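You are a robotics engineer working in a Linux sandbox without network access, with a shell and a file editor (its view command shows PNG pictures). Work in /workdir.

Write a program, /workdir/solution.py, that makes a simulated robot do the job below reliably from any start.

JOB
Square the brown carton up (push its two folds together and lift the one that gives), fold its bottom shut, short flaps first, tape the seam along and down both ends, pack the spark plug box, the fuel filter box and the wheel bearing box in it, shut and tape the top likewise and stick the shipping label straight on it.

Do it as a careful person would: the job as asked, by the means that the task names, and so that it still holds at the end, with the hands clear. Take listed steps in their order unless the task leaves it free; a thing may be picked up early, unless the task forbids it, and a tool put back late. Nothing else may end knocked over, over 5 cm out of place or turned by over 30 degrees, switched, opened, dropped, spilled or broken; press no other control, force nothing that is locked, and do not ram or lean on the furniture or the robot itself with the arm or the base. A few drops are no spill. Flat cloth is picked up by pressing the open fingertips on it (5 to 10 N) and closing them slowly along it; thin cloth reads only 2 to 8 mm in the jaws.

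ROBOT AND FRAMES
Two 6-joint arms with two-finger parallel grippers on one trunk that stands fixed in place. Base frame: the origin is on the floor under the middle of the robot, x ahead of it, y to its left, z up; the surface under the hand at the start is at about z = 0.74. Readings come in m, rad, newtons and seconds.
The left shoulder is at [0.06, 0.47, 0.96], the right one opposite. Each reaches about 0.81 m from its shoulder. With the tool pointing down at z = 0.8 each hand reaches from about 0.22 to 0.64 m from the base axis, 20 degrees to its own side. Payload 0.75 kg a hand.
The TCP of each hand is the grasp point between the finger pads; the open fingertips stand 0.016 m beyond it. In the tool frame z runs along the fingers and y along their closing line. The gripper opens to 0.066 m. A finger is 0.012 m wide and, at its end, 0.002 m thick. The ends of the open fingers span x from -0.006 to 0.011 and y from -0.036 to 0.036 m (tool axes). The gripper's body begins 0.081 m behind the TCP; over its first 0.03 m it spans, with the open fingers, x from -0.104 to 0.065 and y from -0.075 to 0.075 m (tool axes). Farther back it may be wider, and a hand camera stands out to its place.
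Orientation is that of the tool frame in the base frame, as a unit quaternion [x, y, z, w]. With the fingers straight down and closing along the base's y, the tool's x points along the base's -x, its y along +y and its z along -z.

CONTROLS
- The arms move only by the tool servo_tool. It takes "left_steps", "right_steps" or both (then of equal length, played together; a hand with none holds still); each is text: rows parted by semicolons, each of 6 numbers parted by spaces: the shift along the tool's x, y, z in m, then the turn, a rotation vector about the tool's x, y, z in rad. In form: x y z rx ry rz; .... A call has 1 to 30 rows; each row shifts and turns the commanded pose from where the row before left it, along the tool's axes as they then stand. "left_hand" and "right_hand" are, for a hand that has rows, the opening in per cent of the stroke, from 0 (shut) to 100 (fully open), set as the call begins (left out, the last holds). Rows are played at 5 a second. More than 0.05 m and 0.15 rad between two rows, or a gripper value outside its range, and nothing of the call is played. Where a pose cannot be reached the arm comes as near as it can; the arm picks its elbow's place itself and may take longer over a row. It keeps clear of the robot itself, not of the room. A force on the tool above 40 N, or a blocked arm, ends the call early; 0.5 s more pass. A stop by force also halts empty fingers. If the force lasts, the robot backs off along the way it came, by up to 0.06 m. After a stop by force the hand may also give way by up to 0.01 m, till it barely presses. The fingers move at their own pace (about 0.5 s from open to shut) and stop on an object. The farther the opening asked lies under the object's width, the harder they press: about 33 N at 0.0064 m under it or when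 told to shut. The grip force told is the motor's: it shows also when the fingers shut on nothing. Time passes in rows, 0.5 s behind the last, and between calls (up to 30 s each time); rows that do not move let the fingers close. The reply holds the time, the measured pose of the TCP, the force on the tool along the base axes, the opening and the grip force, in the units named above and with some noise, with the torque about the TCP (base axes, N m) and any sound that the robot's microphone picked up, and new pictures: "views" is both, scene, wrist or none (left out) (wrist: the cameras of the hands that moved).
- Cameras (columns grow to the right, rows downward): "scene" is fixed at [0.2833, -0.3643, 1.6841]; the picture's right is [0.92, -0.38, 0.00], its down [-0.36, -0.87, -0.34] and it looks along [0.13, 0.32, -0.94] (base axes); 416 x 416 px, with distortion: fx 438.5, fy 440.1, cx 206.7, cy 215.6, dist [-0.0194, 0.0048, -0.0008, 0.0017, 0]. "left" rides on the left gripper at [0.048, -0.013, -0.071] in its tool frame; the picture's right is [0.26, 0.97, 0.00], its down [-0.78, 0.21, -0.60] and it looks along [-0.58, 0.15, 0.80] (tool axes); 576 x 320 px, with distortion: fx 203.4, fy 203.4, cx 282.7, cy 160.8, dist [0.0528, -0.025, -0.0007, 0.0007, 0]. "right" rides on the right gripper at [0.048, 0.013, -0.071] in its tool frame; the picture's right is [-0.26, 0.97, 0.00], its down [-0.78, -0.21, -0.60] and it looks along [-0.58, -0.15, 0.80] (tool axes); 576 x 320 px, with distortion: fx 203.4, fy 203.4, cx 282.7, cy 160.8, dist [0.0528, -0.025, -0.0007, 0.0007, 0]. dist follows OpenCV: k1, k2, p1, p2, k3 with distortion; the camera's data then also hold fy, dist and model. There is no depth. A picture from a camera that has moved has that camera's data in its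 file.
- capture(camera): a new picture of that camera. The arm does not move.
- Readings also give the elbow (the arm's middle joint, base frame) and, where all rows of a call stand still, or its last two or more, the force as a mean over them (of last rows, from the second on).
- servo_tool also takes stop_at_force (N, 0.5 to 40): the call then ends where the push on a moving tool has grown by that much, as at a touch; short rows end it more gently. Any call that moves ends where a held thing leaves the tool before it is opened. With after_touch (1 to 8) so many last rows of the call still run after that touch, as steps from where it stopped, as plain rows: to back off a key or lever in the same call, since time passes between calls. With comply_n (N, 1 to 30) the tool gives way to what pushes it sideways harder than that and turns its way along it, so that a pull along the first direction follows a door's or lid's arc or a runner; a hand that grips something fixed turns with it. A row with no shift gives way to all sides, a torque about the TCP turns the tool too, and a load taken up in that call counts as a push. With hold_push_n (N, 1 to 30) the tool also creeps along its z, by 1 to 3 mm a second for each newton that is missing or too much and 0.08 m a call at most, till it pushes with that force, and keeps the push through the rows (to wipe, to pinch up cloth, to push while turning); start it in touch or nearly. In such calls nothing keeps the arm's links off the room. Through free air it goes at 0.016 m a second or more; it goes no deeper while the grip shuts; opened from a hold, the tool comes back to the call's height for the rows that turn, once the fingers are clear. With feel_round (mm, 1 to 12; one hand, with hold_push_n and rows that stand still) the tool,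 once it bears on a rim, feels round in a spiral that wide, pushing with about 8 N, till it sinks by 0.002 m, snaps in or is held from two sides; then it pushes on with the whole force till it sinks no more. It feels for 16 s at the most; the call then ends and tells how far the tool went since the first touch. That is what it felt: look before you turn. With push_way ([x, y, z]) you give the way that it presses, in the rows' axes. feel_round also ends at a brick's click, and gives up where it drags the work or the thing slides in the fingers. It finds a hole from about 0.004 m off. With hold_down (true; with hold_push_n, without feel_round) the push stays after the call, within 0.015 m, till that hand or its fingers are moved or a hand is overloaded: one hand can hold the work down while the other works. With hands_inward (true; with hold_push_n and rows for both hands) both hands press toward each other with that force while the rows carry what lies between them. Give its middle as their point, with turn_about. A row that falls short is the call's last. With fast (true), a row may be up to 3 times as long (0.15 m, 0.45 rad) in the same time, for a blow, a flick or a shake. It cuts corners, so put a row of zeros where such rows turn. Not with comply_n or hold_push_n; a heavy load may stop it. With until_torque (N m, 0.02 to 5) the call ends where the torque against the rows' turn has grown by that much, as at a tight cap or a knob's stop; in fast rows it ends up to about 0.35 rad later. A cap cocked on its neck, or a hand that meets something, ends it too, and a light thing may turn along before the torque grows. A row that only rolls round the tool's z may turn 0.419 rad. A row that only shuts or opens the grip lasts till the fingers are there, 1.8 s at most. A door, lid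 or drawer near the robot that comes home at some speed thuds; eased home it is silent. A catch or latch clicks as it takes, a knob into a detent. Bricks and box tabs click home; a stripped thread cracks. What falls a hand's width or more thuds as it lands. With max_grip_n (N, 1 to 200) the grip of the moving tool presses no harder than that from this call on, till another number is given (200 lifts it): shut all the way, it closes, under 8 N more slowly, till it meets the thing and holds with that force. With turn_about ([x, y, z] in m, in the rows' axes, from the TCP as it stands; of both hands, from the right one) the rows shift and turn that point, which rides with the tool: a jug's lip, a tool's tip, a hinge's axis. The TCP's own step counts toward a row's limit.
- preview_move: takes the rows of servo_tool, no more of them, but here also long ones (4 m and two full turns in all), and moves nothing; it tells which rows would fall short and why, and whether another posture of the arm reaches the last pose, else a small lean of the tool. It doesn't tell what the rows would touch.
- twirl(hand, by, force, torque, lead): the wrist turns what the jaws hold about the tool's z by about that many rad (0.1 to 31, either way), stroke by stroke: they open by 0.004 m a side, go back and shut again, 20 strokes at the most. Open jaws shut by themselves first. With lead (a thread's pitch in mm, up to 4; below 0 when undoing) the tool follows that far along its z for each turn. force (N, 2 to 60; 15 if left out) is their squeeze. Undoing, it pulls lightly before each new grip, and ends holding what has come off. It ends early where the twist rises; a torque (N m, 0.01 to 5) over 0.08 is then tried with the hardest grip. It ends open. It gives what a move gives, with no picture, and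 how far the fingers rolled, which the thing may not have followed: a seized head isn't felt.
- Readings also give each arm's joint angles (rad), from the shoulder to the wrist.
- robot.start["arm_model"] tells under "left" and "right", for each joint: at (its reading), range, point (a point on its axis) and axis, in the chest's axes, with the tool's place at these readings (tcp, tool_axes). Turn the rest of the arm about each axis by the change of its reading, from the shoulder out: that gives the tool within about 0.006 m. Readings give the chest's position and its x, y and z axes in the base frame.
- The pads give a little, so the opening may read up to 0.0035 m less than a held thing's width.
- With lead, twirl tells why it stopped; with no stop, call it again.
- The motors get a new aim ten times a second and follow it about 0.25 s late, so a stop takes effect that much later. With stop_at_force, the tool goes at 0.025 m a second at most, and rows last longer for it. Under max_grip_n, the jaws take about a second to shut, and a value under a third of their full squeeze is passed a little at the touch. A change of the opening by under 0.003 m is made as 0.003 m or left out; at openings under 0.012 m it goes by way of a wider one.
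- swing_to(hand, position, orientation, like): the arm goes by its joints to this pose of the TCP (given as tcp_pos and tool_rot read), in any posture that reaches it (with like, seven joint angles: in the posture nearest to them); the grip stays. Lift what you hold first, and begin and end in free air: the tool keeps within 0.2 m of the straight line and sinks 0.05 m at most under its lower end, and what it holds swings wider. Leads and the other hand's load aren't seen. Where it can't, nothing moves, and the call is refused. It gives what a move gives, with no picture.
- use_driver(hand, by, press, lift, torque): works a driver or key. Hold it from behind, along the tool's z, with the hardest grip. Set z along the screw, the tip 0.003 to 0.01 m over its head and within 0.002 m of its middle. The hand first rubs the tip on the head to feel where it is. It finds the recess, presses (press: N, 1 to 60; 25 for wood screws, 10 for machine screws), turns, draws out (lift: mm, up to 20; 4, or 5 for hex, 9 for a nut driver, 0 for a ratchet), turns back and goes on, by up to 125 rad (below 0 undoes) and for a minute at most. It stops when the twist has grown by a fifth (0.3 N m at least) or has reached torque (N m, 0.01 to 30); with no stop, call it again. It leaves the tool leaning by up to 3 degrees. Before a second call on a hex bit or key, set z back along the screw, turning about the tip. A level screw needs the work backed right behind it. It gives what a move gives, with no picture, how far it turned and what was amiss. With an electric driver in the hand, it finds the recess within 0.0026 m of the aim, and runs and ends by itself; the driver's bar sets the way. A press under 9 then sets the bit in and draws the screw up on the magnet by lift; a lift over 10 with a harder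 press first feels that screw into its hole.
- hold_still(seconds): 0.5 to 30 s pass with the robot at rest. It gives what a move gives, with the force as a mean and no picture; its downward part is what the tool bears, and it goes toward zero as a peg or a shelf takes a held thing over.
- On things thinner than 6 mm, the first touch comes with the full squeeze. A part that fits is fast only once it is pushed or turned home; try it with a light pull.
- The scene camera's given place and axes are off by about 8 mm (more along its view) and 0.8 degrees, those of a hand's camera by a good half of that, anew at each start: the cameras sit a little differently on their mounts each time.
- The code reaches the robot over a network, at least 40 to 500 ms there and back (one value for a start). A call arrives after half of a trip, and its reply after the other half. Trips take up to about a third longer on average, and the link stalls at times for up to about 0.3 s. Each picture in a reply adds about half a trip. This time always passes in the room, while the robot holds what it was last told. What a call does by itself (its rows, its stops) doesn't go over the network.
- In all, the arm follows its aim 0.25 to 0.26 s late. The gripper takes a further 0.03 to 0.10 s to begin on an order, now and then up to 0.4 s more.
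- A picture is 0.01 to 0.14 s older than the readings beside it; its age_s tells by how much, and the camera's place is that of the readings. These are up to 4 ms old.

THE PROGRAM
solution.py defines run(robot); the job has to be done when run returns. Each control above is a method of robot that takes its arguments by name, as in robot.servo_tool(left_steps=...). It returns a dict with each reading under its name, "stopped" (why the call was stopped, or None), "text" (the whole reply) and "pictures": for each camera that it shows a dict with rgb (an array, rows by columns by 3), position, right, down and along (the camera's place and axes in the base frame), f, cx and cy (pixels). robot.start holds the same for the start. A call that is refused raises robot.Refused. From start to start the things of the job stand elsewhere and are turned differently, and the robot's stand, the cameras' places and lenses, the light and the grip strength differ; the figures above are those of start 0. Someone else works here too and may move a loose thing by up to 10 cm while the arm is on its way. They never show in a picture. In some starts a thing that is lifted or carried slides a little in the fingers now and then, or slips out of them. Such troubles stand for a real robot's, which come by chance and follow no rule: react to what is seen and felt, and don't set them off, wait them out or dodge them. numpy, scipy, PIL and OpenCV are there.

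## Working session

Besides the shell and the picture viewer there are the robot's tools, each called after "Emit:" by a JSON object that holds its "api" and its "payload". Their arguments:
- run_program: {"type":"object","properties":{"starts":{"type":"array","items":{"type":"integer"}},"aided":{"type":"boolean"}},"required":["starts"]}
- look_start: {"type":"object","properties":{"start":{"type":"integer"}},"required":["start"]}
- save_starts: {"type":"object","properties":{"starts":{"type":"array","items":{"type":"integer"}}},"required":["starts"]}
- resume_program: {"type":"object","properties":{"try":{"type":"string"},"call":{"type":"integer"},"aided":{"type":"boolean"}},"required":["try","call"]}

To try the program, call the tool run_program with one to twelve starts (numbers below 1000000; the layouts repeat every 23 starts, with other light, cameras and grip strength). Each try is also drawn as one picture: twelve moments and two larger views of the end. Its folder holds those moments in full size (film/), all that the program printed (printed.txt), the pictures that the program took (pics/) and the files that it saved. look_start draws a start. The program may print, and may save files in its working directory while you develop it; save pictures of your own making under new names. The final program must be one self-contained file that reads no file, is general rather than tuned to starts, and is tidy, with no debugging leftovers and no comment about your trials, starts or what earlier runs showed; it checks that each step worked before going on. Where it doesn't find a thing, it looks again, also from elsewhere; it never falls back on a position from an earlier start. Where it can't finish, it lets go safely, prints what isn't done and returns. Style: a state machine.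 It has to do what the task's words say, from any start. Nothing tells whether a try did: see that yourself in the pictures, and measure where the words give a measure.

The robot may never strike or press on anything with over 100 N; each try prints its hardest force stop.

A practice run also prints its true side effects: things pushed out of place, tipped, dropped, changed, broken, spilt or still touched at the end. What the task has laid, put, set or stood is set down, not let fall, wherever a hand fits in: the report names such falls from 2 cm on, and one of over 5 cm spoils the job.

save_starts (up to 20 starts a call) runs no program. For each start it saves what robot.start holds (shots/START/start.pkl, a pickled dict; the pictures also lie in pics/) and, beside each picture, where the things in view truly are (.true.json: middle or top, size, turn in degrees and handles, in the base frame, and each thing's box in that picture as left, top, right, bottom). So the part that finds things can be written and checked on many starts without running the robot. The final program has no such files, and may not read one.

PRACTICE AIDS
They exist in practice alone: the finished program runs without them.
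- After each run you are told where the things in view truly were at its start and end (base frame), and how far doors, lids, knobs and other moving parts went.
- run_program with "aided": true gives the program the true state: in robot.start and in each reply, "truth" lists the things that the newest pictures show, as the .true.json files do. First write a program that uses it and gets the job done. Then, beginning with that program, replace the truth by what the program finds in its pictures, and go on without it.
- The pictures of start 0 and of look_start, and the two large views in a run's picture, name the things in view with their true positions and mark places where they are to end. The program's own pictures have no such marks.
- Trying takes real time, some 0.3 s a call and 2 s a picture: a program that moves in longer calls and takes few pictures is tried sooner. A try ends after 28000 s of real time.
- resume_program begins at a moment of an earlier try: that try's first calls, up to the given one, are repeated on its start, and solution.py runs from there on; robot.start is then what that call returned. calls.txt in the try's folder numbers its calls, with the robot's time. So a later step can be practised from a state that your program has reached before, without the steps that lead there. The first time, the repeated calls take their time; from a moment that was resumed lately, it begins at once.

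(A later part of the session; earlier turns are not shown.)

```bash
cd /workdir; cat src/p8_job.py
```

```text
# ---------------------------------------------------------------- taping

GUN_VIA = gun_over(flat(0.52, 0.34, 20 * DEG), 0, 0.92, -35)   # where the gun hangs between its board and the carton
WALL, TOP = END + SHEET + ROLLER, LID + ROLLER                 # the roller's middle on an end and on top
SEAM = np.r_[-END - vec(0.034, 0.024, 0.013), np.linspace(-0.1, 0.1, 11), END + vec(0.013, 0.024, 0.034)]     # end to end
GUN_PLAY = (0.008, 0.001, 0.0005, 0.01, 0.1)                   # how far the gun may shift and turn between the fingers
LEGS = {"bottom": (0.006, -49), "top": (0.014, -44)}           # the roller's lowest place on the ends, and its lean there
EYES_ENDS = ((0.26, 0.1, 0.17), (0.23, 0.17, 0.2))


class Taper(Folder):
    """The states that use the tape gun. The right hand holds the long flaps down meanwhile."""

    gun = gun_place = gun_hold = handle_width = None
    gun_dropped = False
    pried = 0.0                                   # how far a push on the roller has turned the handle between the fingers

    def fetch_gun(self):
        """Takes the gun by its handle and rolls it up on the rim of its roll, where the fingers can bear it."""
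        gun, left = self.gun, self.left
        self.find(gun, [left], swing=math.pi)
        self.approach(gun, lambda: {left: grasping(gun.pose).back(0.07)}, -1, left_hand=70)
        self.move({left: grasping(gun.pose)}, speed=0.05)
        self.settle(left)
        self.grip(left, 0)
        self.pause(0.5)
        if not 0.016 < left.width < 0.028:
            raise Trouble("the handle of the tape gun is not in the fingers")
        place = gun.pose
        self.gun_place = self.gun_place if self.gun_dropped else place
        self.take(left, gun, left.pose.inv() @ place)
        self.gauge(left, (0.004, 0.002, 0.004, 0.03, 0.002, 0.01))
        gun.hold = (about(0.01 * Z, ry(-4.5 * DEG)) @ GUN_GRIP.inv()).shifted(gun.hold @ GUN_GRIP.p)
        self.move({left: [rolled(place, angle, -0.003 * cos(angle)) @ GUN_GRIP for angle in range(15, 86, 10)]},
                  speed=0.06, spin=0.4, push={left: 1.5 * Z})
        left.load, left.probe = (GUN_MASS, gun.hold @ GUN_CENTRE), gun.hold.p
        self.move({left: rolled(place, 85, 0.1) @ gun.hold.inv()}, speed=0.06, push={left: 0 * Z})
        return "tape"

    def roll(self, *stations, speed=0.035, pry=0):
        """Leads the roller through stations: place along the seam, height, lean, and push forward and upward.

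        If the push pries the fingers one way (1) or the other (-1), their opening tells by how much.
        """
        left, hold = self.left, self.gun_hold @ about(GUN_GRIP.p, rz(self.pried))
        self.follow([left], lambda _, *station: taping(hold, self.carton.pose, *station), stations, speed=speed, spin=0.35)
        self.expect([left], 0.016, "the roller has left its way")
        if pry:
            self.pried = pry * np.interp(left.width - self.handle_width, (0, 0.002, 0.004), (0, 9, 12)) * DEG

    def hold_down(self, pose):
        """Shifts the right hand's hold on the carton's top, while the roller keeps the carton down."""
        right = self.right
        self.press({right: 0 * Z}, 3)
        self.move({right: [right.target.back(0.03).shifted(0.01 * Z), pose.back(0.03).shifted(0.005 * Z)]})
        self.move({right: pose}, speed=0.04)
        self.press({right: -20 * Z})

    def take_aim(self):
        """Brings the gun to the carton and looks where its roller is: the scene camera shows best how it points."""
        gun, left, K = self.gun, self.left, self.carton.pose
        way = (GUN_VIA, gun_over(flat(0.36, 0.2, 25 * DEG), 0, K.p[2] + 0.14, -35), gun_over(K, -0.14, 0.12, -42))
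        self.move({left: [pose @ gun.hold.inv() for pose in way]})
        self.gauge(left, GUN_PLAY, 20.0)
        refine(gun, [self.look("scene")], [], (0.002, 0.002, 0.004, 0, 0.06), left.pose)
        self.gun_hold, self.handle_width, self.pried = left.pose.inv() @ gun.pose, left.width, 0.0
        left.probe = gun.hold.p

    def tape(self):
        """Lays one strip up the near end, along the seam and down the far end, and cuts it.

        On the ends the handle leans far over, so that the push on the roller hardly pries the fingers open.
        """
        K, (low, lean) = self.carton.pose, LEGS[self.end]
        self.take_aim()
        self.roll((-WALL - 0.009, 0.035, lean), speed=0.06)
        self.settle(self.left)
        self.heard = []
        self.roll((-WALL, low, lean), speed=0.02)
        for tries, push in enumerate((4.5, 5.5, 6.5, 8)):
            start = low + 0.006 * tries
            self.roll(*[(-WALL, start, lean - 3 * tries, push)] * 3, pry=1)
            if "rip" in self.heard:
                break
        else:
            raise Trouble("the tape did not stick to the near end")
        for z in np.linspace(start, 0.045, 4)[1:]:
            self.roll((-WALL, z, np.interp(z, (low, 0.045), (lean, lean - 9)), push, 1), speed=0.02, pry=1)
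        self.roll((-WALL, 0.052, lean - 8, 2, 1), speed=0.02, pry=1)
        self.heard = []
        self.roll((-WALL, 0.062, -48, 2, 1), (-0.123, 0.073, -34, 0.5, 1), speed=0.025, pry=1)
        self.roll((-0.106, 0.072, -12, 1.5, 0), speed=0.025)
        self.pried = 0.0
        self.roll((-0.104, TOP, -8, 1.5, -1), (-0.102, TOP, -8, 1.5, -5), (-0.099, TOP, -8, 1.5, -10), speed=0.01)
        self.roll((-0.085, TOP, -8, 1, -10))
        if "snap" in self.heard:
            print("The tape tore at the edge; beginning a new strip.")
            self.roll((-0.085, TOP, -8), (-0.1, 0.13, -20))
            return "tape"
        self.hold_down(holding_side(K))
        self.roll((0, TOP, -8, 1, -10), (0.06, TOP, 0, 1, -9), (0.1, TOP, 20, 1, -7))
        self.hold_down(straddling(K @ Pose(-0.06 * X)))
        self.roll((0.104, TOP, 20, 1, -6), (0.127, 0.065, 25, 1, 0), (0.138, 0.054, 35, 0, -1), (0.138, 0.043, 60, 0, -1),
                  (0.133, 0.039, 89, 0, -0.5), (WALL, 0.04, 89), (WALL, 0.04, 89, -4), speed=0.02, pry=-1)
        for z in (0.038, 0.026, low):
            self.roll(*[(WALL, z, 89, -6, -1)] * 2, speed=0.02, pry=-1)
        self.heard = []
        for lean in range(48, 17, -6):
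            self.roll((WALL, 0.018, lean, -2.5, 0))
            if self.heard[-1:] == ["snap"]:
                break
        self.roll((WALL + 0.025, 0.02, lean + 5))
        self.roll((0.17, 0.09, 35), speed=0.1)
        return "return_gun"

    def return_gun(self):
        """Lays the gun down where it lay, and takes the right hand off the carton."""
        gun, left, right = self.gun, self.left, self.right
        self.move({left: GUN_VIA @ gun.hold.inv()})
        self.gauge(left, GUN_PLAY, 20.0)
        tool = gun.hold.inv()
        self.move({left: [rolled(self.gun_place, 85, lift) @ tool for lift in (0.1, 0.015)]})
        self.settle(left)
        self.move({left: rolled(self.gun_place, 85) @ tool}, speed=0.03)
        left.load = (0.4 * GUN_MASS, left.load[1])
        poses = [rolled(self.gun_place, angle) @ tool for angle in (75, 60, 45, 30, 22, 18, 15, 12, 10)]
        self.move({left: [pose for pose in poses if left.room(pose) > 0.01]}, speed=0.06, spin=0.4)
        self.leave(left, self.gun_place)
        self.grip(left, 0.046)
        self.move({left: grasping(self.gun_place).back(0.07)}, speed=0.06)
        self.press({right: 0 * Z})
        self.move({right: right.target.back(0.04).shifted(0.03 * Z)})
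        return "check_seam"

    def tape_in(self, view):
        """At each point of SEAM, whether the view shows tape (1), bare card (-1) or neither (0)."""
        K, x = self.carton.pose, np.clip(SEAM, -END - SHEET, END + SHEET)
        across = np.r_[np.linspace(-0.012, 0.012, 10), np.linspace(0.044, 0.062, 5), np.linspace(-0.062, -0.044, 5)]
        points = np.stack([K @ np.column_stack([x, 0 * x + y, LID - abs(SEAM - x)]) for y in across], 1)
        normals = np.where((SEAM == x)[:, None], Z, np.outer(np.sign(x), K.R[:, 0]))
        sights = view.pose.p - points[:, 0]
        uv = view.project(points).reshape(len(SEAM), -1, 2)
        tints = pick(view.tints, uv).reshape(len(SEAM), 4, 5, 3).mean(2)      # two patches on the seam, two beside it
        plain = view.shows(uv).reshape(len(SEAM), 4, 5).all(2) & (tints[..., 2] > 0.12)
        card = (tints * plain[..., None])[:, 2:].sum(1) / np.maximum(plain[:, 2:].sum(1), 1)[:, None]
        brighter, redder, _ = (tints[:, :2] - card[:, None]).T
        clear = plain[:, :2].all(1) & plain[:, 2:].any(1) & ((sights * normals).sum(1) > 0.3 * np.linalg.norm(sights, axis=1))
        return clear * np.sign((redder + 0.2 * np.maximum(brighter, 0)).min(0) - 0.045)

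    def check_seam(self):
        """Looks from both ends whether the tape lies along the seam and down the walls. Its sheen may hide it in one view."""
        carton, seen = self.carton, [0 * SEAM]
        carton.taped = True
        for x, y, z in EYES_ENDS:
            views = self.look_at(carton.pose.p, {arm: carton.pose.R @ (arm.side * x, arm.side * y, z) for arm in self.both})
            if not self.fit(carton, views):
                views = self.find(carton, self.both)
            seen += map(self.tape_in, views[1:])
            taped = np.max(seen, 0) > 0
            if taped.all():
                break
        if (np.min(seen, 0)[~taped] < 0).any() or taped.mean() < 0.8:
            raise Trouble("the tape does not cover the seam and both ends")
        self.undone.remove(f"shut and tape its {self.end}")
        return "lay_down" if self.end == "bottom" else "fetch_label"


# ---------------------------------------------------------------- packing and labelling

FLOOR = -0.0448
# Size and colours of each box; its place in the carton; the lean of the fingers, and how far along the box they grip.
SPARES = {"spark plug box": ((0.088, 0.026, 0.026), (RED, WHITE, UNCLEAR), (0.034, 0.015), 14, -0.012),
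          "fuel filter box": ((0.07, 0.036, 0.034), (GREEN, WHITE, UNCLEAR, MAT), (0.027, -0.026), 14, -0.005),
          "wheel bearing box": ((0.048, 0.048, 0.024), (BLUE, WHITE, UNCLEAR), (-0.047, 0), 0, 0.009)}
LABEL_Y = -0.035
FEEDER = Pose((0.026, 0, -0.0755))                                             # its foot, from the label that it offers
DROOP = Pose(R=ry(33 * DEG)) @ Pose(0.04 * X)                                  # the label as it hangs from the fingertips
PEELING = ((-0.052, 0.008), (-0.08, 0.025), (-0.13, 0.06), (-0.16, 0.1))       # along and above the feeder
LAYING = ((-0.024, 0.054), (-0.033, 0.04), (-0.039, 0.025), (-0.042, 0.01))    # along and above the carton's top


class Job(Taper):
    """The states that find everything, pack the boxes and stick the label on."""

    label = feeder = None
    along = 0.0                                   # how far from its middle the fingers hold a box
    nip = 0.0                                     # how far they are turned from the label's length

    def take_stock(self):
        """Calibrates the arms and cameras, and finds everything on the table."""
        (blank, gun_board, spares), views, _ = survey(self)
        self.carton, self.gun, self.label = make_flat_carton(flat(*blank.place, TABLE)), make_gun(), make_label()
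        self.boxes = [make_box(name, *spare[:2]) for name, spare in SPARES.items()]
        leaflet = make_leaflet()
        boards = [block("board", flat(*slab.place, TABLE), (*slab.size, 0.006)) for slab in (gun_board, spares)]
        self.spares_board = boards[1]
        self.things += [*boards, self.carton, block("tub", flat(0.7, -0.62, 0, TABLE), (0.5, 0.4, 0.11))]
        wanted = [(leaflet, (0.68, 0), 0.12, 0.1), (self.gun, gun_board.place, 0.2, math.pi)]
        wanted += [(thing, spares.place, 0.2, math.pi / 2) for thing in (self.label, *self.boxes)]
        for thing, near, reach, swing in wanted:
            thing.pose.p[:2] = near[:2]
            showing = [view for view in views if view.shows(view.project(thing.pose.p + 0.03 * Z))[0]]
            if not self.spot(thing, showing, reach, swing):
                self.find(thing, [self.left if near[1] > 0 else self.right], reach, swing)
            self.things.append(thing)
        label = self.label
        if (label.pose.p[:2] - spares.place[:2]) @ label.pose.R[:2, 0] < 0:
            label.pose = label.pose @ Pose(R=rz(math.pi))
        self.feeder = make_feeder(label.pose @ FEEDER)
        self.things.append(self.feeder)
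        return "make_room"

    def best_pinch(self, box, place):
        """How a box that lies at the place is best picked up: the room that the hand has, its pose, and where it grips."""
        (length, width, height), _, _, lean, usual = SPARES[box.name]
        right, solids, pinches = self.right, self.obstacles(box, self.table), {}
        for heading, along in itertools.product(range(0, 360, 90 if length == width else 180), (usual, 0.012 - length / 2)):
            pose = pinching(place, height, heading, lean, along)
            gap = self.leeway(right, [pose.shifted(up * Z) for up in (0, 0.03, 0.07)], 1, solids, width + 0.016)
            ease = 0.004 * min(right.room(pose, 1), 0.4) - 0.001 * abs(right.ik(pose, 1)[5]) if gap > 0 else -0.004
            pinches[gap, pose, along] = min(gap, 0.012) + ease - 0.005 * (along != usual)
        return max(pinches, key=pinches.get)

    def holds(self, box):
        return abs(self.right.width - SPARES[box.name][0][1]) < 0.006

    def fetch_box(self):
        """Picks the next box up by its top."""
        box, right = self.boxes[0], self.right
        (_, width, height), _, _, lean, _ = SPARES[box.name]

        def pinch():
            gap, pose, self.along = self.best_pinch(box, box.pose)
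            if gap < -0.002:
                raise Trouble(f"there is no room for the fingers beside the {box.name}")
            return pose

        if self.attempt:
            for other in self.boxes[1:]:
                with suppress(Trouble):
                    self.find(other, [right], swing=math.pi / 2)
        self.find(box, [right], swing=math.pi / 2)
        if self.best_pinch(box, box.pose)[0] < 0:
            return "free_box"
        self.approach(box, lambda: {right: pinch().shifted(0.045 * Z)}, 1, right_hand=100 * (width + 0.016) / STROKE)
        self.move({right: pinch()}, speed=0.05)
        self.settle(right)
        self.grip(right, 0, 12)
        self.pause(0.7)
        if not self.holds(box):
            raise Trouble(f"the {box.name} is not in the fingers")
        self.take(right, box, pinching(Pose(), height, 0, lean, self.along).inv())
        self.move({right: right.target.shifted(0.04 * Z)}, speed=0.05)
        return "pack"

    def best_shove(self, box):
        """A place with room for the fingers that a box can be pushed to, and the tool's poses for that."""
        right, half, board = self.right, box.fixed[0].half, self.spares_board.solids[0]
        solids, pushes = self.obstacles(box), {}
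        for side, veer, way in itertools.product(range(0, 360, 90), (0, 8, -8), np.arange(0.02, 0.15, 0.015)):
            face = Pose(R=rz(side * DEG)) @ Pose((-half[side // 90 % 2], 0, -half[2]))
            back = box.pose @ face @ Pose(R=rz(veer * DEG))
            place = back @ Pose(way * X) @ face.inv()
            gap = self.best_pinch(box, place)[0]
            if gap > 0.002:
                overhang = np.clip(board.distance(place @ box.cloud[box.cloud[:, 2] < 0]).max() / 4, 0, 0.008)
                pushes[place] = min(gap, 0.012) - overhang - 0.03 * way - 0.0001 * abs(veer), back, way

        def path(back, way, *lean):
            poses = [shoving(back, x, *lean) for x in (-0.014, way / 3, way / 1.5, way, way - 0.01)]
            return [poses[0].back(0.07), *poses, poses[-1].back(0.07)]

        def room(poses):
            return min(self.leeway(right, poses, 1, solids, 0.01), 0.005)

        leans = list(itertools.product((25, 40), (0, 15, -15, 30, -30, 45, -45), range(0, 360, 90)))
        for place in self.slides(box, pushes, lambda place: pushes[place][0]):
            poses = max((path(*pushes[place][1:], *lean) for lean in leans), key=room)
            if room(poses) > 0.002:
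                return place, poses
        raise Trouble(f"the {box.name} lies where the fingers cannot get at it")

    def free_box(self):
        """Pushes a box that lies too close to something out into the open."""
        box, right = self.boxes[0], self.right
        goal, (above, behind, *push, away) = self.best_shove(box)
        self.travel({right: right.posture(above, 1)}, right_hand=15)
        self.anchor(right)
        self.move({right: behind}, speed=0.05)
        self.settle(right)
        self.move({right: push}, speed=0.03)
        self.move({right: away}, speed=0.06)
        box.pose = goal
        return "fetch_box"

    def pack(self):
        """Sets the box in the fingers down on the carton's floor."""
        box, right, carton = self.boxes[0], self.right, self.carton
        (_, _, height), _, (x, y), lean, _ = SPARES[box.name]
        pinch = pinching(Pose(), height, 0, lean, self.along)

        def over():
            return carton.pose @ Pose((x / 2 - 0.02, y / 2 - 0.01, 0.11 + height / 2)) @ pinch

        self.approach(carton, lambda: {right: over()}, 1, watch=[self.left])
        self.gauge(right, (0.006, 0.001, 0.004, 0.02, 0.15, 0.02))
        spot = carton.pose @ Pose((x, y, FLOOR + height / 2 + 0.002))
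        lowest = (spot @ pinch @ box.hold @ box.cloud)[:, 2].min()
        down = (spot @ pinch).shifted((spot.p[2] - height / 2 - lowest) * Z)
        self.move({right: [down.shifted(up * Z) for up in (0.09, 0.02)]}, speed=0.07)
        self.settle(right)
        self.move({right: down}, speed=0.03)
        if not self.holds(box):
            raise Lost(f"the {box.name} has left the fingers")
        self.leave(right, spot)
        self.grip(right, right.width + 0.009, 12)
        self.move({right: [down.shifted(0.09 * Z), over()]}, speed=0.08)
        self.undone.remove(f"pack the {self.boxes.pop(0).name}")
        if not self.fit(carton, self.views(*self.both)):
            self.find(carton, self.both)
        return "place"

    def best_nip(self):
        """The turn of the fingers that leaves the hand room both at the feeder and over the carton."""
        right, solids = self.right, self.obstacles(self.label, self.feeder, self.carton)

        def worth(yaw):
            poses = [nipping(self.label.pose, yaw, *station) for station in PEELING]
            poses += [nipping(self.carton.pose, yaw, x, LID + z, LABEL_Y) for x, z in LAYING]
            gap, room = self.leeway(right, poses, -1, solids, 0.03, 0.05), min(right.room(pose, -1) for pose in poses)
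            return min(gap, 0.02) + 0.05 * min(room, 0.2) - 0.00005 * abs(yaw)

        return max(range(-70, 71, 10), key=worth)

    def whiteness(self, views, pose):
        """How well the views agree with the label being at the pose: -1 to 1."""
        return votes(self.label.fixed, views, self.label.step, [pose])[0]

    def fetch_label(self):
        """Nips the end of the label that stands out from the feeder, and peels it off."""
        label, right = self.label, self.right
        if self.whiteness(self.find(label, [right])[-1:], label.pose) < 0.4:
            raise Trouble("the label is not on its feeder")
        self.feeder.pose = label.pose @ FEEDER
        yaw = self.nip = self.best_nip()
        self.approach(label, lambda: {right: nipping(label.pose, yaw, -0.085, 0.004)}, -1, right_hand=40, max_grip_n=200)
        self.move({right: [nipping(label.pose, yaw, x, 0) for x in (-0.07, -0.043 - 0.004 * abs(sin(yaw)))]}, speed=0.04)
        self.settle(right, within=0.001)
        self.grip(right, 0)
        self.pause(0.7)
        self.move({right: [nipping(label.pose, yaw, *station) for station in PEELING]}, speed=0.03)
        views, hold = self.views(), nipping(Pose(), yaw, 0, 0).inv() @ DROOP
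        if self.whiteness(views, right.pose @ hold) < self.whiteness(views, label.pose):
            raise Trouble("the label is still on its feeder")
        self.things.remove(label)
        self.take(right, label, hold)
        return "stick_label"

    def dab(self, point):
        """Presses the left fingertips on a point of the label, coming from above."""
        left, pose = self.left, resting(point, rz(self.carton.pose.yaw) @ slant(-90, 28))
        self.move({left: pose.shifted(0.014 * Z)}, speed=0.06)
        self.move({left: pose}, speed=0.025)
        self.press({left: -8 * Z})

    def lift_off(self, arm, height):
        self.press({arm: 0 * Z}, 2)
        self.move({arm: arm.target.shifted(height * Z)}, speed=0.06)

    def over_label(self):
        left = self.left
        self.travel({left: left.posture(resting(self.label.pose @ vec(0.02, 0, 0.05), rz(self.carton.pose.yaw) @ slant(-90, 28)), 1)},
                    left_hand=55)
        self.anchor(left)

    def stick_label(self):
        """Lowers the label onto the top, free end first, and lets go of it once the left hand holds it down."""
        carton, label, (left, right) = self.carton, self.label, self.both

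        def laying(x, z, y=0.0):
            return nipping(carton.pose, self.nip, x, LID + z, LABEL_Y + y)

        self.move({right: [laying(-0.09, 0.12, -0.05), laying(-0.024, 0.08)]})
        self.settle(right)
        views = self.find(carton, [left])
        label.pose = expected = right.pose @ label.hold
        if refine(label, views, [], (0.005, 0.005, 0.002, 0.01, 0.15, 0.15), expected @ DROOP.inv() @ Pose(R=DROOP.R), 12.0)[0] > 0.6:
            self.nip -= (expected.inv() @ label.pose).yaw / DEG
            label.hold = right.pose.inv() @ label.pose
        self.move({right: [laying(*station) for station in LAYING]}, speed=0.025)
        self.leave(right, carton.pose @ Pose((0, LABEL_Y, LID + 0.0005)))
        self.over_label()
        self.dab(label.pose @ (0.02 * X))
        self.grip(right, 0.008)
        self.move({right: laying(-0.062, 0.008)}, speed=0.02)
        self.move({right: laying(-0.1, 0.04)}, speed=0.04)
        self.lift_off(left, 0.04)
        return "press_label"

    def press_label(self):
        """Dabs the label down all over, and looks how it sits."""
        carton, label = self.carton, self.label
        self.find(label, self.both, 0.06, 0.4)
        if (abs(carton.pose.inv() @ label.pose.p - LID * Z) > (END - 0.03, SIDE - 0.02, 0.005)).any():
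            raise Trouble("the label does not lie on the carton")
        self.over_label()
        for x, y in ((-0.03, 0), (-0.03, 0.024), (-0.03, -0.024), (0.03, -0.024), (0.03, 0.024)):
            self.dab(label.pose @ vec(x, y, 0))
            self.lift_off(self.left, 0.014)
        self.fit(carton, self.find(label, self.both, 0.06, 0.4))
        seat = carton.pose.inv() @ label.pose
        if abs(wrap(seat.yaw, math.pi)) < 6 * DEG and abs(seat.p[0]) < END - 0.05 and abs(seat.p[1]) < SIDE - 0.03:
            self.undone.remove("stick the label straight on it")
        return "finish"
```

```bash
cd /workdir; cat src/p5_cell.py src/p6_grips.py src/p9_machine.py
```

```text
# ---------------------------------------------------------------- free moves and looks

EYES_FAR = ((-0.10, 0.26, 0.22), (0.06, 0.27, 0.22), (-0.2, 0.14, 0.25))
EYES_NEAR = ((-0.07, -0.03, 0.17), (0.03, -0.08, 0.18), (-0.12, 0.06, 0.24))


class Cell(Body):
    """The robot with a model of what stands round it. It plans free moves and keeps track of things."""

    MARGINS = (0.02, 0.014, 0.008)                # room to be left on a free way: as much as can be had

    def __init__(self, robot):
        super().__init__(robot)
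        self.both = (self.left, self.right)
        self.table = block("table", flat(0.7, 0, 0, TABLE - 0.1), (0.9, 1.6, 0.1))
        self.things = [self.table, block("stand", flat(0, 0, 0, TABLE), (0.34, 1.4, 0.095))]
        self.things += [block("shoulder", Pose(arm.shoulder - (0.03, 0, 0.13)), (0.17, 0.17, 0.2)) for arm in self.both]

    def obstacles(self, *spared):
        return [solid for thing in self.things if thing not in spared and not thing.hold for solid in thing.solids]

    @staticmethod
    def clearance(arm, postures, solids, width=None):
        """Distance between the arm and the nearest solid, in each posture."""
        bulks = [arm.bulk(q, width) for q in postures]
        points, radii = np.array([bulk[0] for bulk in bulks]), bulks[0][1]
        least = np.full(len(points), 0.1)
        for solid in solids:
            near = (solid.distance(points[:, ::7]) - radii[::7]).min(1) < least + 0.06
            if near.any():
                least[near] = np.minimum(least[near], (solid.distance(points[near]) - radii).min(1))
        return least

    def leeway(self, arm, poses, wrist, solids, width, angle=0.1):
        """Least distance between the arm and the solids in the poses; -1 if a joint comes within the angle of its stop."""
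        if min(arm.room(pose, wrist) for pose in poses) < angle:
            return -1.0
        return self.clearance(arm, [arm.ik(pose, wrist) for pose in poses], solids, width).min()

    def slides(self, thing, places, worth):
        """Those of the places that a thing can be slid to without meeting another, the worthiest first."""
        now, solids = thing.pose, self.obstacles(thing, self.table)

        def gaps(place):
            return np.array([solid.distance(place @ thing.cloud).min() for solid in solids])

        allowed = np.minimum(gaps(now) - 0.001, 0.005)
        for place in sorted(places, key=worth, reverse=True):
            if all((gaps(now.toward(place, t)) > allowed).all() for t in (0.25, 0.5, 0.75, 1)):
                yield place

    def apart(self, postures):
        """Distance between the two arms in each row; postures maps the arms that move to as many rows."""
        count = len(next(iter(postures.values())))
        gaps = []
        for pair in zip(*(postures.get(arm, [arm.goal] * count) for arm in self.both)):
            (a, ra), (b, rb) = (arm.bulk(q) for arm, q in zip(self.both, pair))
            gaps.append((cdist(a, b) - ra[:, None] - rb).min() if a[:, 1].min() - b[:, 1].max() < 0.1 else 0.1)
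        return np.array(gaps)

    def route(self, arm, goal, alone):
        """Postures that lead the arm to the goal through free air, or None. Alone, it also avoids the other arm."""
        solids = self.obstacles()

        def free(postures):
            gaps = self.clearance(arm, postures, solids)
            return np.minimum(gaps, self.apart({arm: postures}) - 0.015) if alone else gaps

        def ways_out(q):
            pose, wrist = arm.fk(q), 1 if q[4] > 0 else -1
            home = unit((arm.shoulder - pose.p) * (1, 1, 0))
            poses = [pose.back(0.07)] + [pose.shifted(up * Z + out * home) for up, out in
                                         ((0.07, 0), (0.05, 0.07), (0.13, 0.03), (0.12, 0.12), (0.2, 0.08))]
            return [[]] + [[arm.ik(p, wrist)] for p in poses if arm.room(p, wrist) > 0.03]

        ends, checked = free([arm.goal, goal]).min() - 0.002, {}

        def gap(a, b):
            key = a.tobytes() + b.tobytes()
            if key not in checked:
                count = 2 + int(max(abs(b - a).max() / 0.15, abs(b - a)[:3].max() / 0.04))
                checked[key] = free(np.linspace(a, b, count)).min()
            return checked[key]

        middles = ([], [REST], [np.r_[REST[:3], goal[3:]]], [np.r_[REST[:3], arm.goal[3:]], np.r_[REST[:3], goal[3:]]])
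        routes = [[arm.goal, *a, *m, *b, goal] for a in ways_out(arm.goal) for m in middles for b in ways_out(goal)]
        routes.sort(key=lambda stops: (abs(np.diff(stops, axis=0)) * (3, 3, 3, 1, 1, 1)).max(1).sum() + 0.1 * len(stops))
        for margin, stops in itertools.product(self.MARGINS, routes):
            if all(gap(a, b) >= min(margin, ends) for a, b in zip(stops, stops[1:])):
                return stops[1:]
        return None

    def travel(self, goals, **options):
        """Brings arms to postures through free air, together where they keep clear of each other."""
        routes = {arm: self.route(arm, q, len(goals) == 1) for arm, q in goals.items()}
        if None in routes.values():
            raise Trouble("no free way was found for an arm")
        if len(goals) > 1:
            gaps = self.apart(self.paced(routes))
            if gaps.min() < min(0.035, gaps[0] - 0.003, gaps[-1] - 0.003):
                self.travel({self.left: REST})
                for arm in (self.right, self.left):
                    self.travel({arm: goals[arm]}, **{k: v for k, v in options.items() if k.startswith(arm.name)})
                return
        self.sweep(routes, **options)
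        for arm, q in goals.items():
            if abs(arm.q - q).max() > 0.2:
                self.swing(arm, q)

    @staticmethod
    def take(arm, thing, hold):
        arm.held, thing.hold = thing, hold

    @staticmethod
    def leave(arm, place):
        arm.held.pose, arm.held.hold = place, None
        arm.held, arm.load, arm.probe = None, Arm.load, Arm.probe

    def anchor(self, *arms):
        """Takes out the small errors that many rows leave in the commanded pose."""
        for arm in arms:
            arm.drift = np.zeros(6)
            with suppress(Refusal):
                self.swing(arm, arm.goal)

    def vantage(self, arm, eye, target, other):
        """The nearest free posture that puts the hand's camera at the eye and the target above its fingers, or None.

        If the other arm is about to move, other maps it to its goal.
        """
        postures = []
        for roll, wrist in itertools.product(np.arange(0, 360, 20) * DEG, (1, -1)):
            pose = Pose(eye, aim(target - eye, vec(1, 0.01, 0.02)) @ rz(roll) @ rx(-0.25)) @ arm.seat.inv()
            if arm.room(pose, wrist) > 0.15:
                postures.append(arm.ik(pose, wrist))
        postures.sort(key=lambda q: abs(q - arm.goal).max())
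        solids = self.obstacles()
        return next((q for q in postures if self.clearance(arm, [q], solids)[0] > 0.035
                     and self.apart({a: [goal] for a, goal in {**other, arm: q}.items()})[0] > 0.045), None)

    def views(self, *arms):
        """Pictures from the scene camera and from these hands."""
        return [self.look(camera) for camera in ["scene"] + [arm.name for arm in arms]]

    def look_at(self, target, offsets):
        """Pictures of a place; offsets maps arms to where their cameras are to stand from it."""
        goals = {}
        for arm, offset in offsets.items():
            q = self.vantage(arm, target + offset, target, goals)
            if q is not None:
                goals[arm] = q
        if goals:
            self.travel(goals)
        return self.views(*goals)

    def fit(self, thing, views):
        """Fits a thing to the views and tells whether they show it there. If not, it stays as it was thought to be."""
        before = thing.pose, thing.shape
        share, count = refine(thing, views, self.obstacles(thing, self.table), thing.spread, Pose(thing.pose.p))
        if share > 0.45 and share * count > 11:
            return True
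        thing.pose, thing.shape = before
        return False

    def gauge(self, arm, spread, blur=12.0):
        """Looks how the thing in a hand sits between the fingers."""
        thing = arm.held
        thing.pose = arm.pose @ thing.hold
        refine(thing, [self.look(arm.name)], [], spread, arm.pose.back(-0.01), blur)
        thing.hold = arm.pose.inv() @ thing.pose

    def spot(self, thing, views, reach, swing):
        """Searches the views for a thing, round the place where it was thought to be."""
        before = thing.pose
        seek(thing, views, reach, swing)
        if self.fit(thing, views):
            return True
        thing.pose = before
        return False

    def find(self, thing, arms, reach=0.13, swing=0.7):
        """Looks at a thing, from one side after the other until it is found. Returns the views that show it."""
        for x, y, z in EYES_FAR if thing.step > 0.006 else EYES_NEAR:
            views = self.look_at(thing.middle, {arm: (x, y * arm.side, z) for arm in arms})
            if self.fit(thing, views) or self.spot(thing, views, reach, swing):
                return views
        raise Trouble(f"the {thing.name} was not found")

    def approach(self, thing, poses, wrist, watch=(), **options):
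        """Brings hands to poses that hang on where a thing is, and follows it if it has been moved meanwhile.

        The cameras of the hands that watch are used as well.
        """
        stayed = False
        for _ in range(4):
            goals = {arm: arm.posture(pose, wrist) for arm, pose in poses().items()}
            self.travel(goals, **options)
            self.anchor(*goals)
            self.settle(*goals)
            before = thing.pose
            sure = self.fit(thing, self.views(*goals, *watch)) or stayed
            if not sure:
                self.find(thing, watch or list(goals))
            stayed = np.less(before.gap(thing.pose), (0.008, 0.08)).all()
            if sure and stayed:
                return
        raise Trouble(f"the {thing.name} is not where it was seen")


# ---------------------------------------------------------------- where the hands go; angles in degrees
# A function that takes a side (1 left, -1 right) gives the tool's pose and the force that it exerts there.

def sin(degrees):
    return math.sin(degrees * DEG)


def cos(degrees):
    return math.cos(degrees * DEG)


def slant(heading, tilt):
    """Fingers that point down and are tilted toward the heading."""
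    return rz(heading * DEG) @ ry(-tilt * DEG) @ DOWN


def corner_at(point, R, x=0.004):
    """Tool pose that puts the fingertips at the point; x picks their far edge (-0.002), middle or camera edge (0.01)."""
    return Pose(point - R @ vec(x, 0, TIP), R)


def resting(point, R, normal=Z):
    """Tool pose whose fingertips rest on a surface at the point."""
    return corner_at(point + normal * (abs(normal @ R) @ (0.006, 0.001, 0)), R)


def fork(side, frame, y, z, tilt, force=0.0, down=0.0):
    """Open fingers that stand against a fold of the carton."""
    pose = corner_at(vec(0, y, max(z, 0.012 * sin(tilt))), slant(-90 * side, tilt), -0.002)
    return frame @ pose, -side * force * frame.R[:, 1] - down * Z


def forks_on_folds(side, frame, opening, rise, crease, left_tilt, right_tilt, force, lift):
    """The tube stands on a crease, is opened so far, and its long lower wall has risen so far from the table."""
    spread, lifted = 0.0025 * sin(opening / 2), opening - rise
    if side > 0:
        return fork(1, frame, crease + 0.22 * cos(rise) + spread, 0.223 * sin(rise) - 0.001 + lift, left_tilt, force,
                    (3 + force / 4) * (rise < 1))
    return fork(-1, frame, crease - 0.148 * cos(lifted) - spread, max(0.154 * sin(lifted) - 0.002 + lift, 0.011),
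                right_tilt, force)


def dragging(side, frame, lift=0.0, force=0.0, goal=None):
    """Open fingers on top of the flat carton, which they draw toward the goal."""
    point = vec(0, side * 0.11, 0.007 + lift)
    draw = unit(goal @ point - frame @ point) if goal else np.zeros(3)
    return frame @ resting(point, slant(-90 * side, 15)), force * (0.4 * draw - Z)


def skew(side, K):
    """How far the right hand stays behind the carton's turn, to spare its reach."""
    return -0.7 * math.atan2(-K.R[0, 1], K.R[1, 1]) if side < 0 else 0.0


def palm(side, K, lean, force=0.0, out=0.0):
    """Fingertips against a long wall; they grip the card only while they point no more than a little downward."""
    normal, above = K.R @ (side * Y), K.R @ ry(lean * DEG) @ Z
    tilt = math.asin(min(sin(25), 0.2 / max(0.01, above[2]))) / DEG
    R = rz(skew(side, K)) @ aim(-(normal * cos(tilt) + above * sin(tilt)), -above)
    return tip_at(K.p + normal * (SIDE + 0.0015 + out + 0.002 * sin(tilt)), R), -force * normal


def splaying(side, K, angle, load=1.0):
    """Shut fingers that bend a long flap outward."""
    radius, tilt = 0.058, np.interp(angle, (30, 115), (33, 18 if side > 0 else 33))
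    way, normal = vec(0, side * sin(angle), cos(angle)), vec(0, -side * cos(angle), sin(angle))
    gap = SHEET + (FLAP - radius) * max(0.0, math.tan((tilt + 16 - angle) * DEG))
    point = vec(0, side * SIDE, LONG_HINGE) + radius * way + gap * normal
    return K @ corner_at(point, slant(-90 * side + skew(side, K) / DEG, tilt), 0.01), -load * 0.25 / radius * K.R @ normal


def folding_short(side, K, angle, load=1.0, aside=0.0):
    """Shut fingers that fold a short flap inward: the left hand the far one.

    The hands lean away from each other, and are turned so that the fingers' tapered sides do not shear the carton.
    """
    radius, lean = np.interp(angle, (20, 60, 90, 146), (0.058, 0.041, 0.037, 0.04)), np.interp(angle, (0, 50, 110, 140), (0, 6, 6, 0))
    way, normal = vec(-side * sin(angle), 0, cos(angle)), vec(side * cos(angle), 0, sin(angle))
    gap = SHEET + (FLAP - radius) * math.tan(max(0, 18 - angle) * DEG) + 0.002 * abs(cos(angle))
    point = vec(side * END, side * aside, SHORT_HINGE) + radius * way + gap * normal
    R = ry(side * lean * DEG) @ slant(-90 * side - 7, np.interp(angle, (20, 120), (28, 11)))
    return K @ corner_at(point, R, 0.01), -load * 0.22 / radius * K.R @ normal


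def folding_long(side, K, angle, load=1.0, out=0.0):
    """Shut fingers that fold a long flap inward. At first they slide toward its hinge, which holds the carton down."""
    radius = np.interp(angle, (-65, -18, 10), (0.064, 0.059, 0.056))
    way, normal = vec(0, -side * sin(angle), cos(angle)), vec(0, side * cos(angle), sin(angle))
    R = slant(-78 - K.yaw / DEG, 45) if side > 0 else slant(57, 50)
    gap = SHEET + (FLAP - radius) * math.tan(max(0, -18 - angle) * DEG)
    point = vec(0.03, side * (SIDE + out), LONG_HINGE) + radius * way + gap * normal
    steep = max(angle, 15)
    push = vec(0, side * cos(steep), sin(steep))
    return K @ resting(point, R, push), -load * 0.25 / radius * K.R @ push


def straddling(K, y=0.0, lift=0.0):
    """The right hand's open fingers across the seam, one on each long flap; the one on the left flap may be lifted."""
    R = slant(57, 50)
    across = unit(np.cross(R[:, 1] * np.sign(R[0, 1]), Z))
    return K @ resting(vec(0.03, y, LID + lift / 2), turn(-across * lift / STROKE) @ R)


def holding_side(K):
    """The right hand's open fingers on the right long flap, clear of the tape."""
    return K @ resting(vec(-0.02, -0.06, LID), slant(72, 50))


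GUN_MASS, GUN_CENTRE = 0.38, vec(-0.115, 0.05, 0)
GUN_GRIP = tip_at(vec(-0.19, 0.033, -0.014), DOWN @ rz(math.pi))       # the tool's pose in the gun's frame
ROLLER = 0.012


def about(point, R):
    return Pose(point - R @ point, R)


def grasping(G):
    """Fingers round the handle of the gun that lies at G, a little rolled to keep the forearm off its stop."""
    return (G @ about(vec(0, 0.033, 0), rx(-10 * DEG)) @ GUN_GRIP).shifted(-0.001 * Z)


def rolled(G, angle, lift=0.0):
    """The gun that lay at G, rolled up onto the rim of its roll, and turned there to spare the wrist."""
    rim, swing = vec(-0.106, 0.113, -0.027), max(0.0, 14 * DEG - G.yaw) * np.clip((angle - 30) / 55, 0, 1)
    return (G @ about(rim, rz(swing) @ rx(-angle * DEG))).shifted(lift * Z)


def gun_over(K, x, z, lean):
    """The gun with its roller across the seam, and its handle leaning from the upright toward the far end."""
    return K @ Pose((x, 0, z), ry(lean * DEG) @ np.column_stack([-Z, -X, Y]))


def taping(hold, K, x, z, lean, forward=0.0, up=0.0):
    """The tool's pose that puts the roller there while it exerts these forces; the wrist's roll gives under them."""
    G, force = gun_over(K, x, z, lean), K.R @ vec(forward, 0, up)
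    tool = G @ hold.inv()
    twist = (np.cross(G.p - tool.p, force) + np.cross(G @ GUN_CENTRE - tool.p, 9.81 * GUN_MASS * Z)) @ tool.R[:, 2]
    return tool @ Pose(R=rz(2.5 * DEG * twist)), force


def pinching(B, height, heading, lean, along):
    """Fingers round the top of a box whose middle is at B."""
    return B @ Pose(R=rz(heading * DEG)) @ corner_at(vec(along, 0, height / 2 - 0.011), slant(0, lean))


def shoving(back, way, tilt, roll, spin):
    """Fingertips that have pushed a box so far; back lay at the foot of the face that they push, its x along the push."""
    R = rx(roll * DEG) @ slant(0, tilt) @ rz(spin * DEG)
    return back @ corner_at(vec(way - abs(X @ R) @ (0.006, 0.007, 0), 0, 0.014), R)


def nipping(F, yaw, x, z, y=0.0):
    """Fingers above and below a label whose frame is F, turned by the yaw from its length."""
    return F @ tip_at(vec(x, y, z), ry(22 * DEG) @ rz(yaw * DEG) @ aim(X, Y)) @ Pose(-0.004 * X)


# ---------------------------------------------------------------- the machine

class Machine(Job):
    """Runs the states, and decides where to go on when one of them fails."""

    VISITS = {"place": 9, "find_carton": 8, "fetch_box": 8}      # how often a state may be entered for the same piece of work ...
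    USUAL_VISITS = 4                              # ... and any other
    # Where to go on with empty hands after a failure. All other states begin again by finding the carton.
    FALLBACKS = {"take_stock": "take_stock", "fetch_box": "fetch_box", "free_box": "fetch_box", "pack": "fetch_box",
                 "return_gun": "check_seam",
                 "fetch_label": "fetch_label", "stick_label": "press_label", "press_label": "press_label", "finish": None}

    def __init__(self, robot):
        super().__init__(robot)
        self.state = "take_stock"
        self.visits = Counter()
        self.undone = ["shut and tape its bottom", *(f"pack the {name}" for name in SPARES),
                       "shut and tape its top", "stick the label straight on it"]

    def work(self):
        while self.state:
            self.step()
        squaring = ["square the carton up"] * (not isinstance(self.carton, Carton))
        print("Not done: " + "; ".join(squaring + self.undone) + "." if self.undone else "The job is done.")

    def step(self):
        piece = self.state, self.end, len(self.boxes)
        self.attempt = self.visits[piece]
        self.visits[piece] += 1
        if self.attempt >= self.VISITS.get(self.state, self.USUAL_VISITS):
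            print(f"Giving up after {self.attempt} tries at {self.state}.")
            self.state = "finish"
        try:
            self.state = getattr(self, self.state)()
        except Trouble as trouble:
            print(f"In {self.state}: {trouble}.")
            self.state = self.recover(trouble)

    def recover(self, trouble):
        """Frees the hands and returns the state to go on with."""
        state, (left, right) = self.state, self.both
        for arm in self.both:
            if arm.held and isinstance(trouble, Lost):
                self.gun_dropped |= arm.held is self.gun
                self.leave(arm, flat(*(arm.pose @ arm.held.hold).p[:2], arm.held.pose.yaw, arm.held.pose.p[2]))
        holds_down = state in ("fetch_gun", "tape", "return_gun") and right.push.any() and right.miss < 0.009
        for arm in [left] if holds_down and (left.held or state == "fetch_gun") else self.both:
            with suppress(Trouble):
                self.back_off(arm)
        if state == "finish":
            return None
        if left.held or right.held:
            return "return_gun" if left.held else "pack" if self.boxes else "stick_label"
        if state == "fetch_gun" and holds_down:
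            return state
        if state != "find_carton":
            self.failed = state
        return self.FALLBACKS.get(state, "find_carton")

    def back_off(self, arm):
        """Takes the force off a hand, opens it if it is empty, and draws it back from whatever it touches."""
        arm.drift = np.zeros(6)
        self.play({arm: [arm.q] * 3}, {arm: 0 * Z})
        if arm.held:
            self.move({arm: arm.target.shifted(0.09 * Z)}, speed=0.05)
            return
        self.grip(arm, min(STROKE, arm.width + 0.012))
        self.move({arm: [arm.target.back(0.025), arm.target.back(0.04).shifted(0.07 * Z)]}, speed=0.05)

    def finish(self):
        """Sets down whatever a hand still holds, and takes both hands away."""
        for arm in self.both:
            with suppress(Trouble):
                if arm.held:
                    drop = (arm.pose @ arm.held.hold @ arm.held.cloud)[:, 2].min() - TABLE
                    self.move({arm: arm.target.shifted(-drop * Z)}, speed=0.025, stop_at_force=20)
            with suppress(Trouble):
                if arm.held or arm.push.any():
                    arm.held, arm.load = None, Arm.load
                    self.back_off(arm)
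        self.travel({arm: REST for arm in self.both})


def run(robot):
    Machine(robot).work()
```

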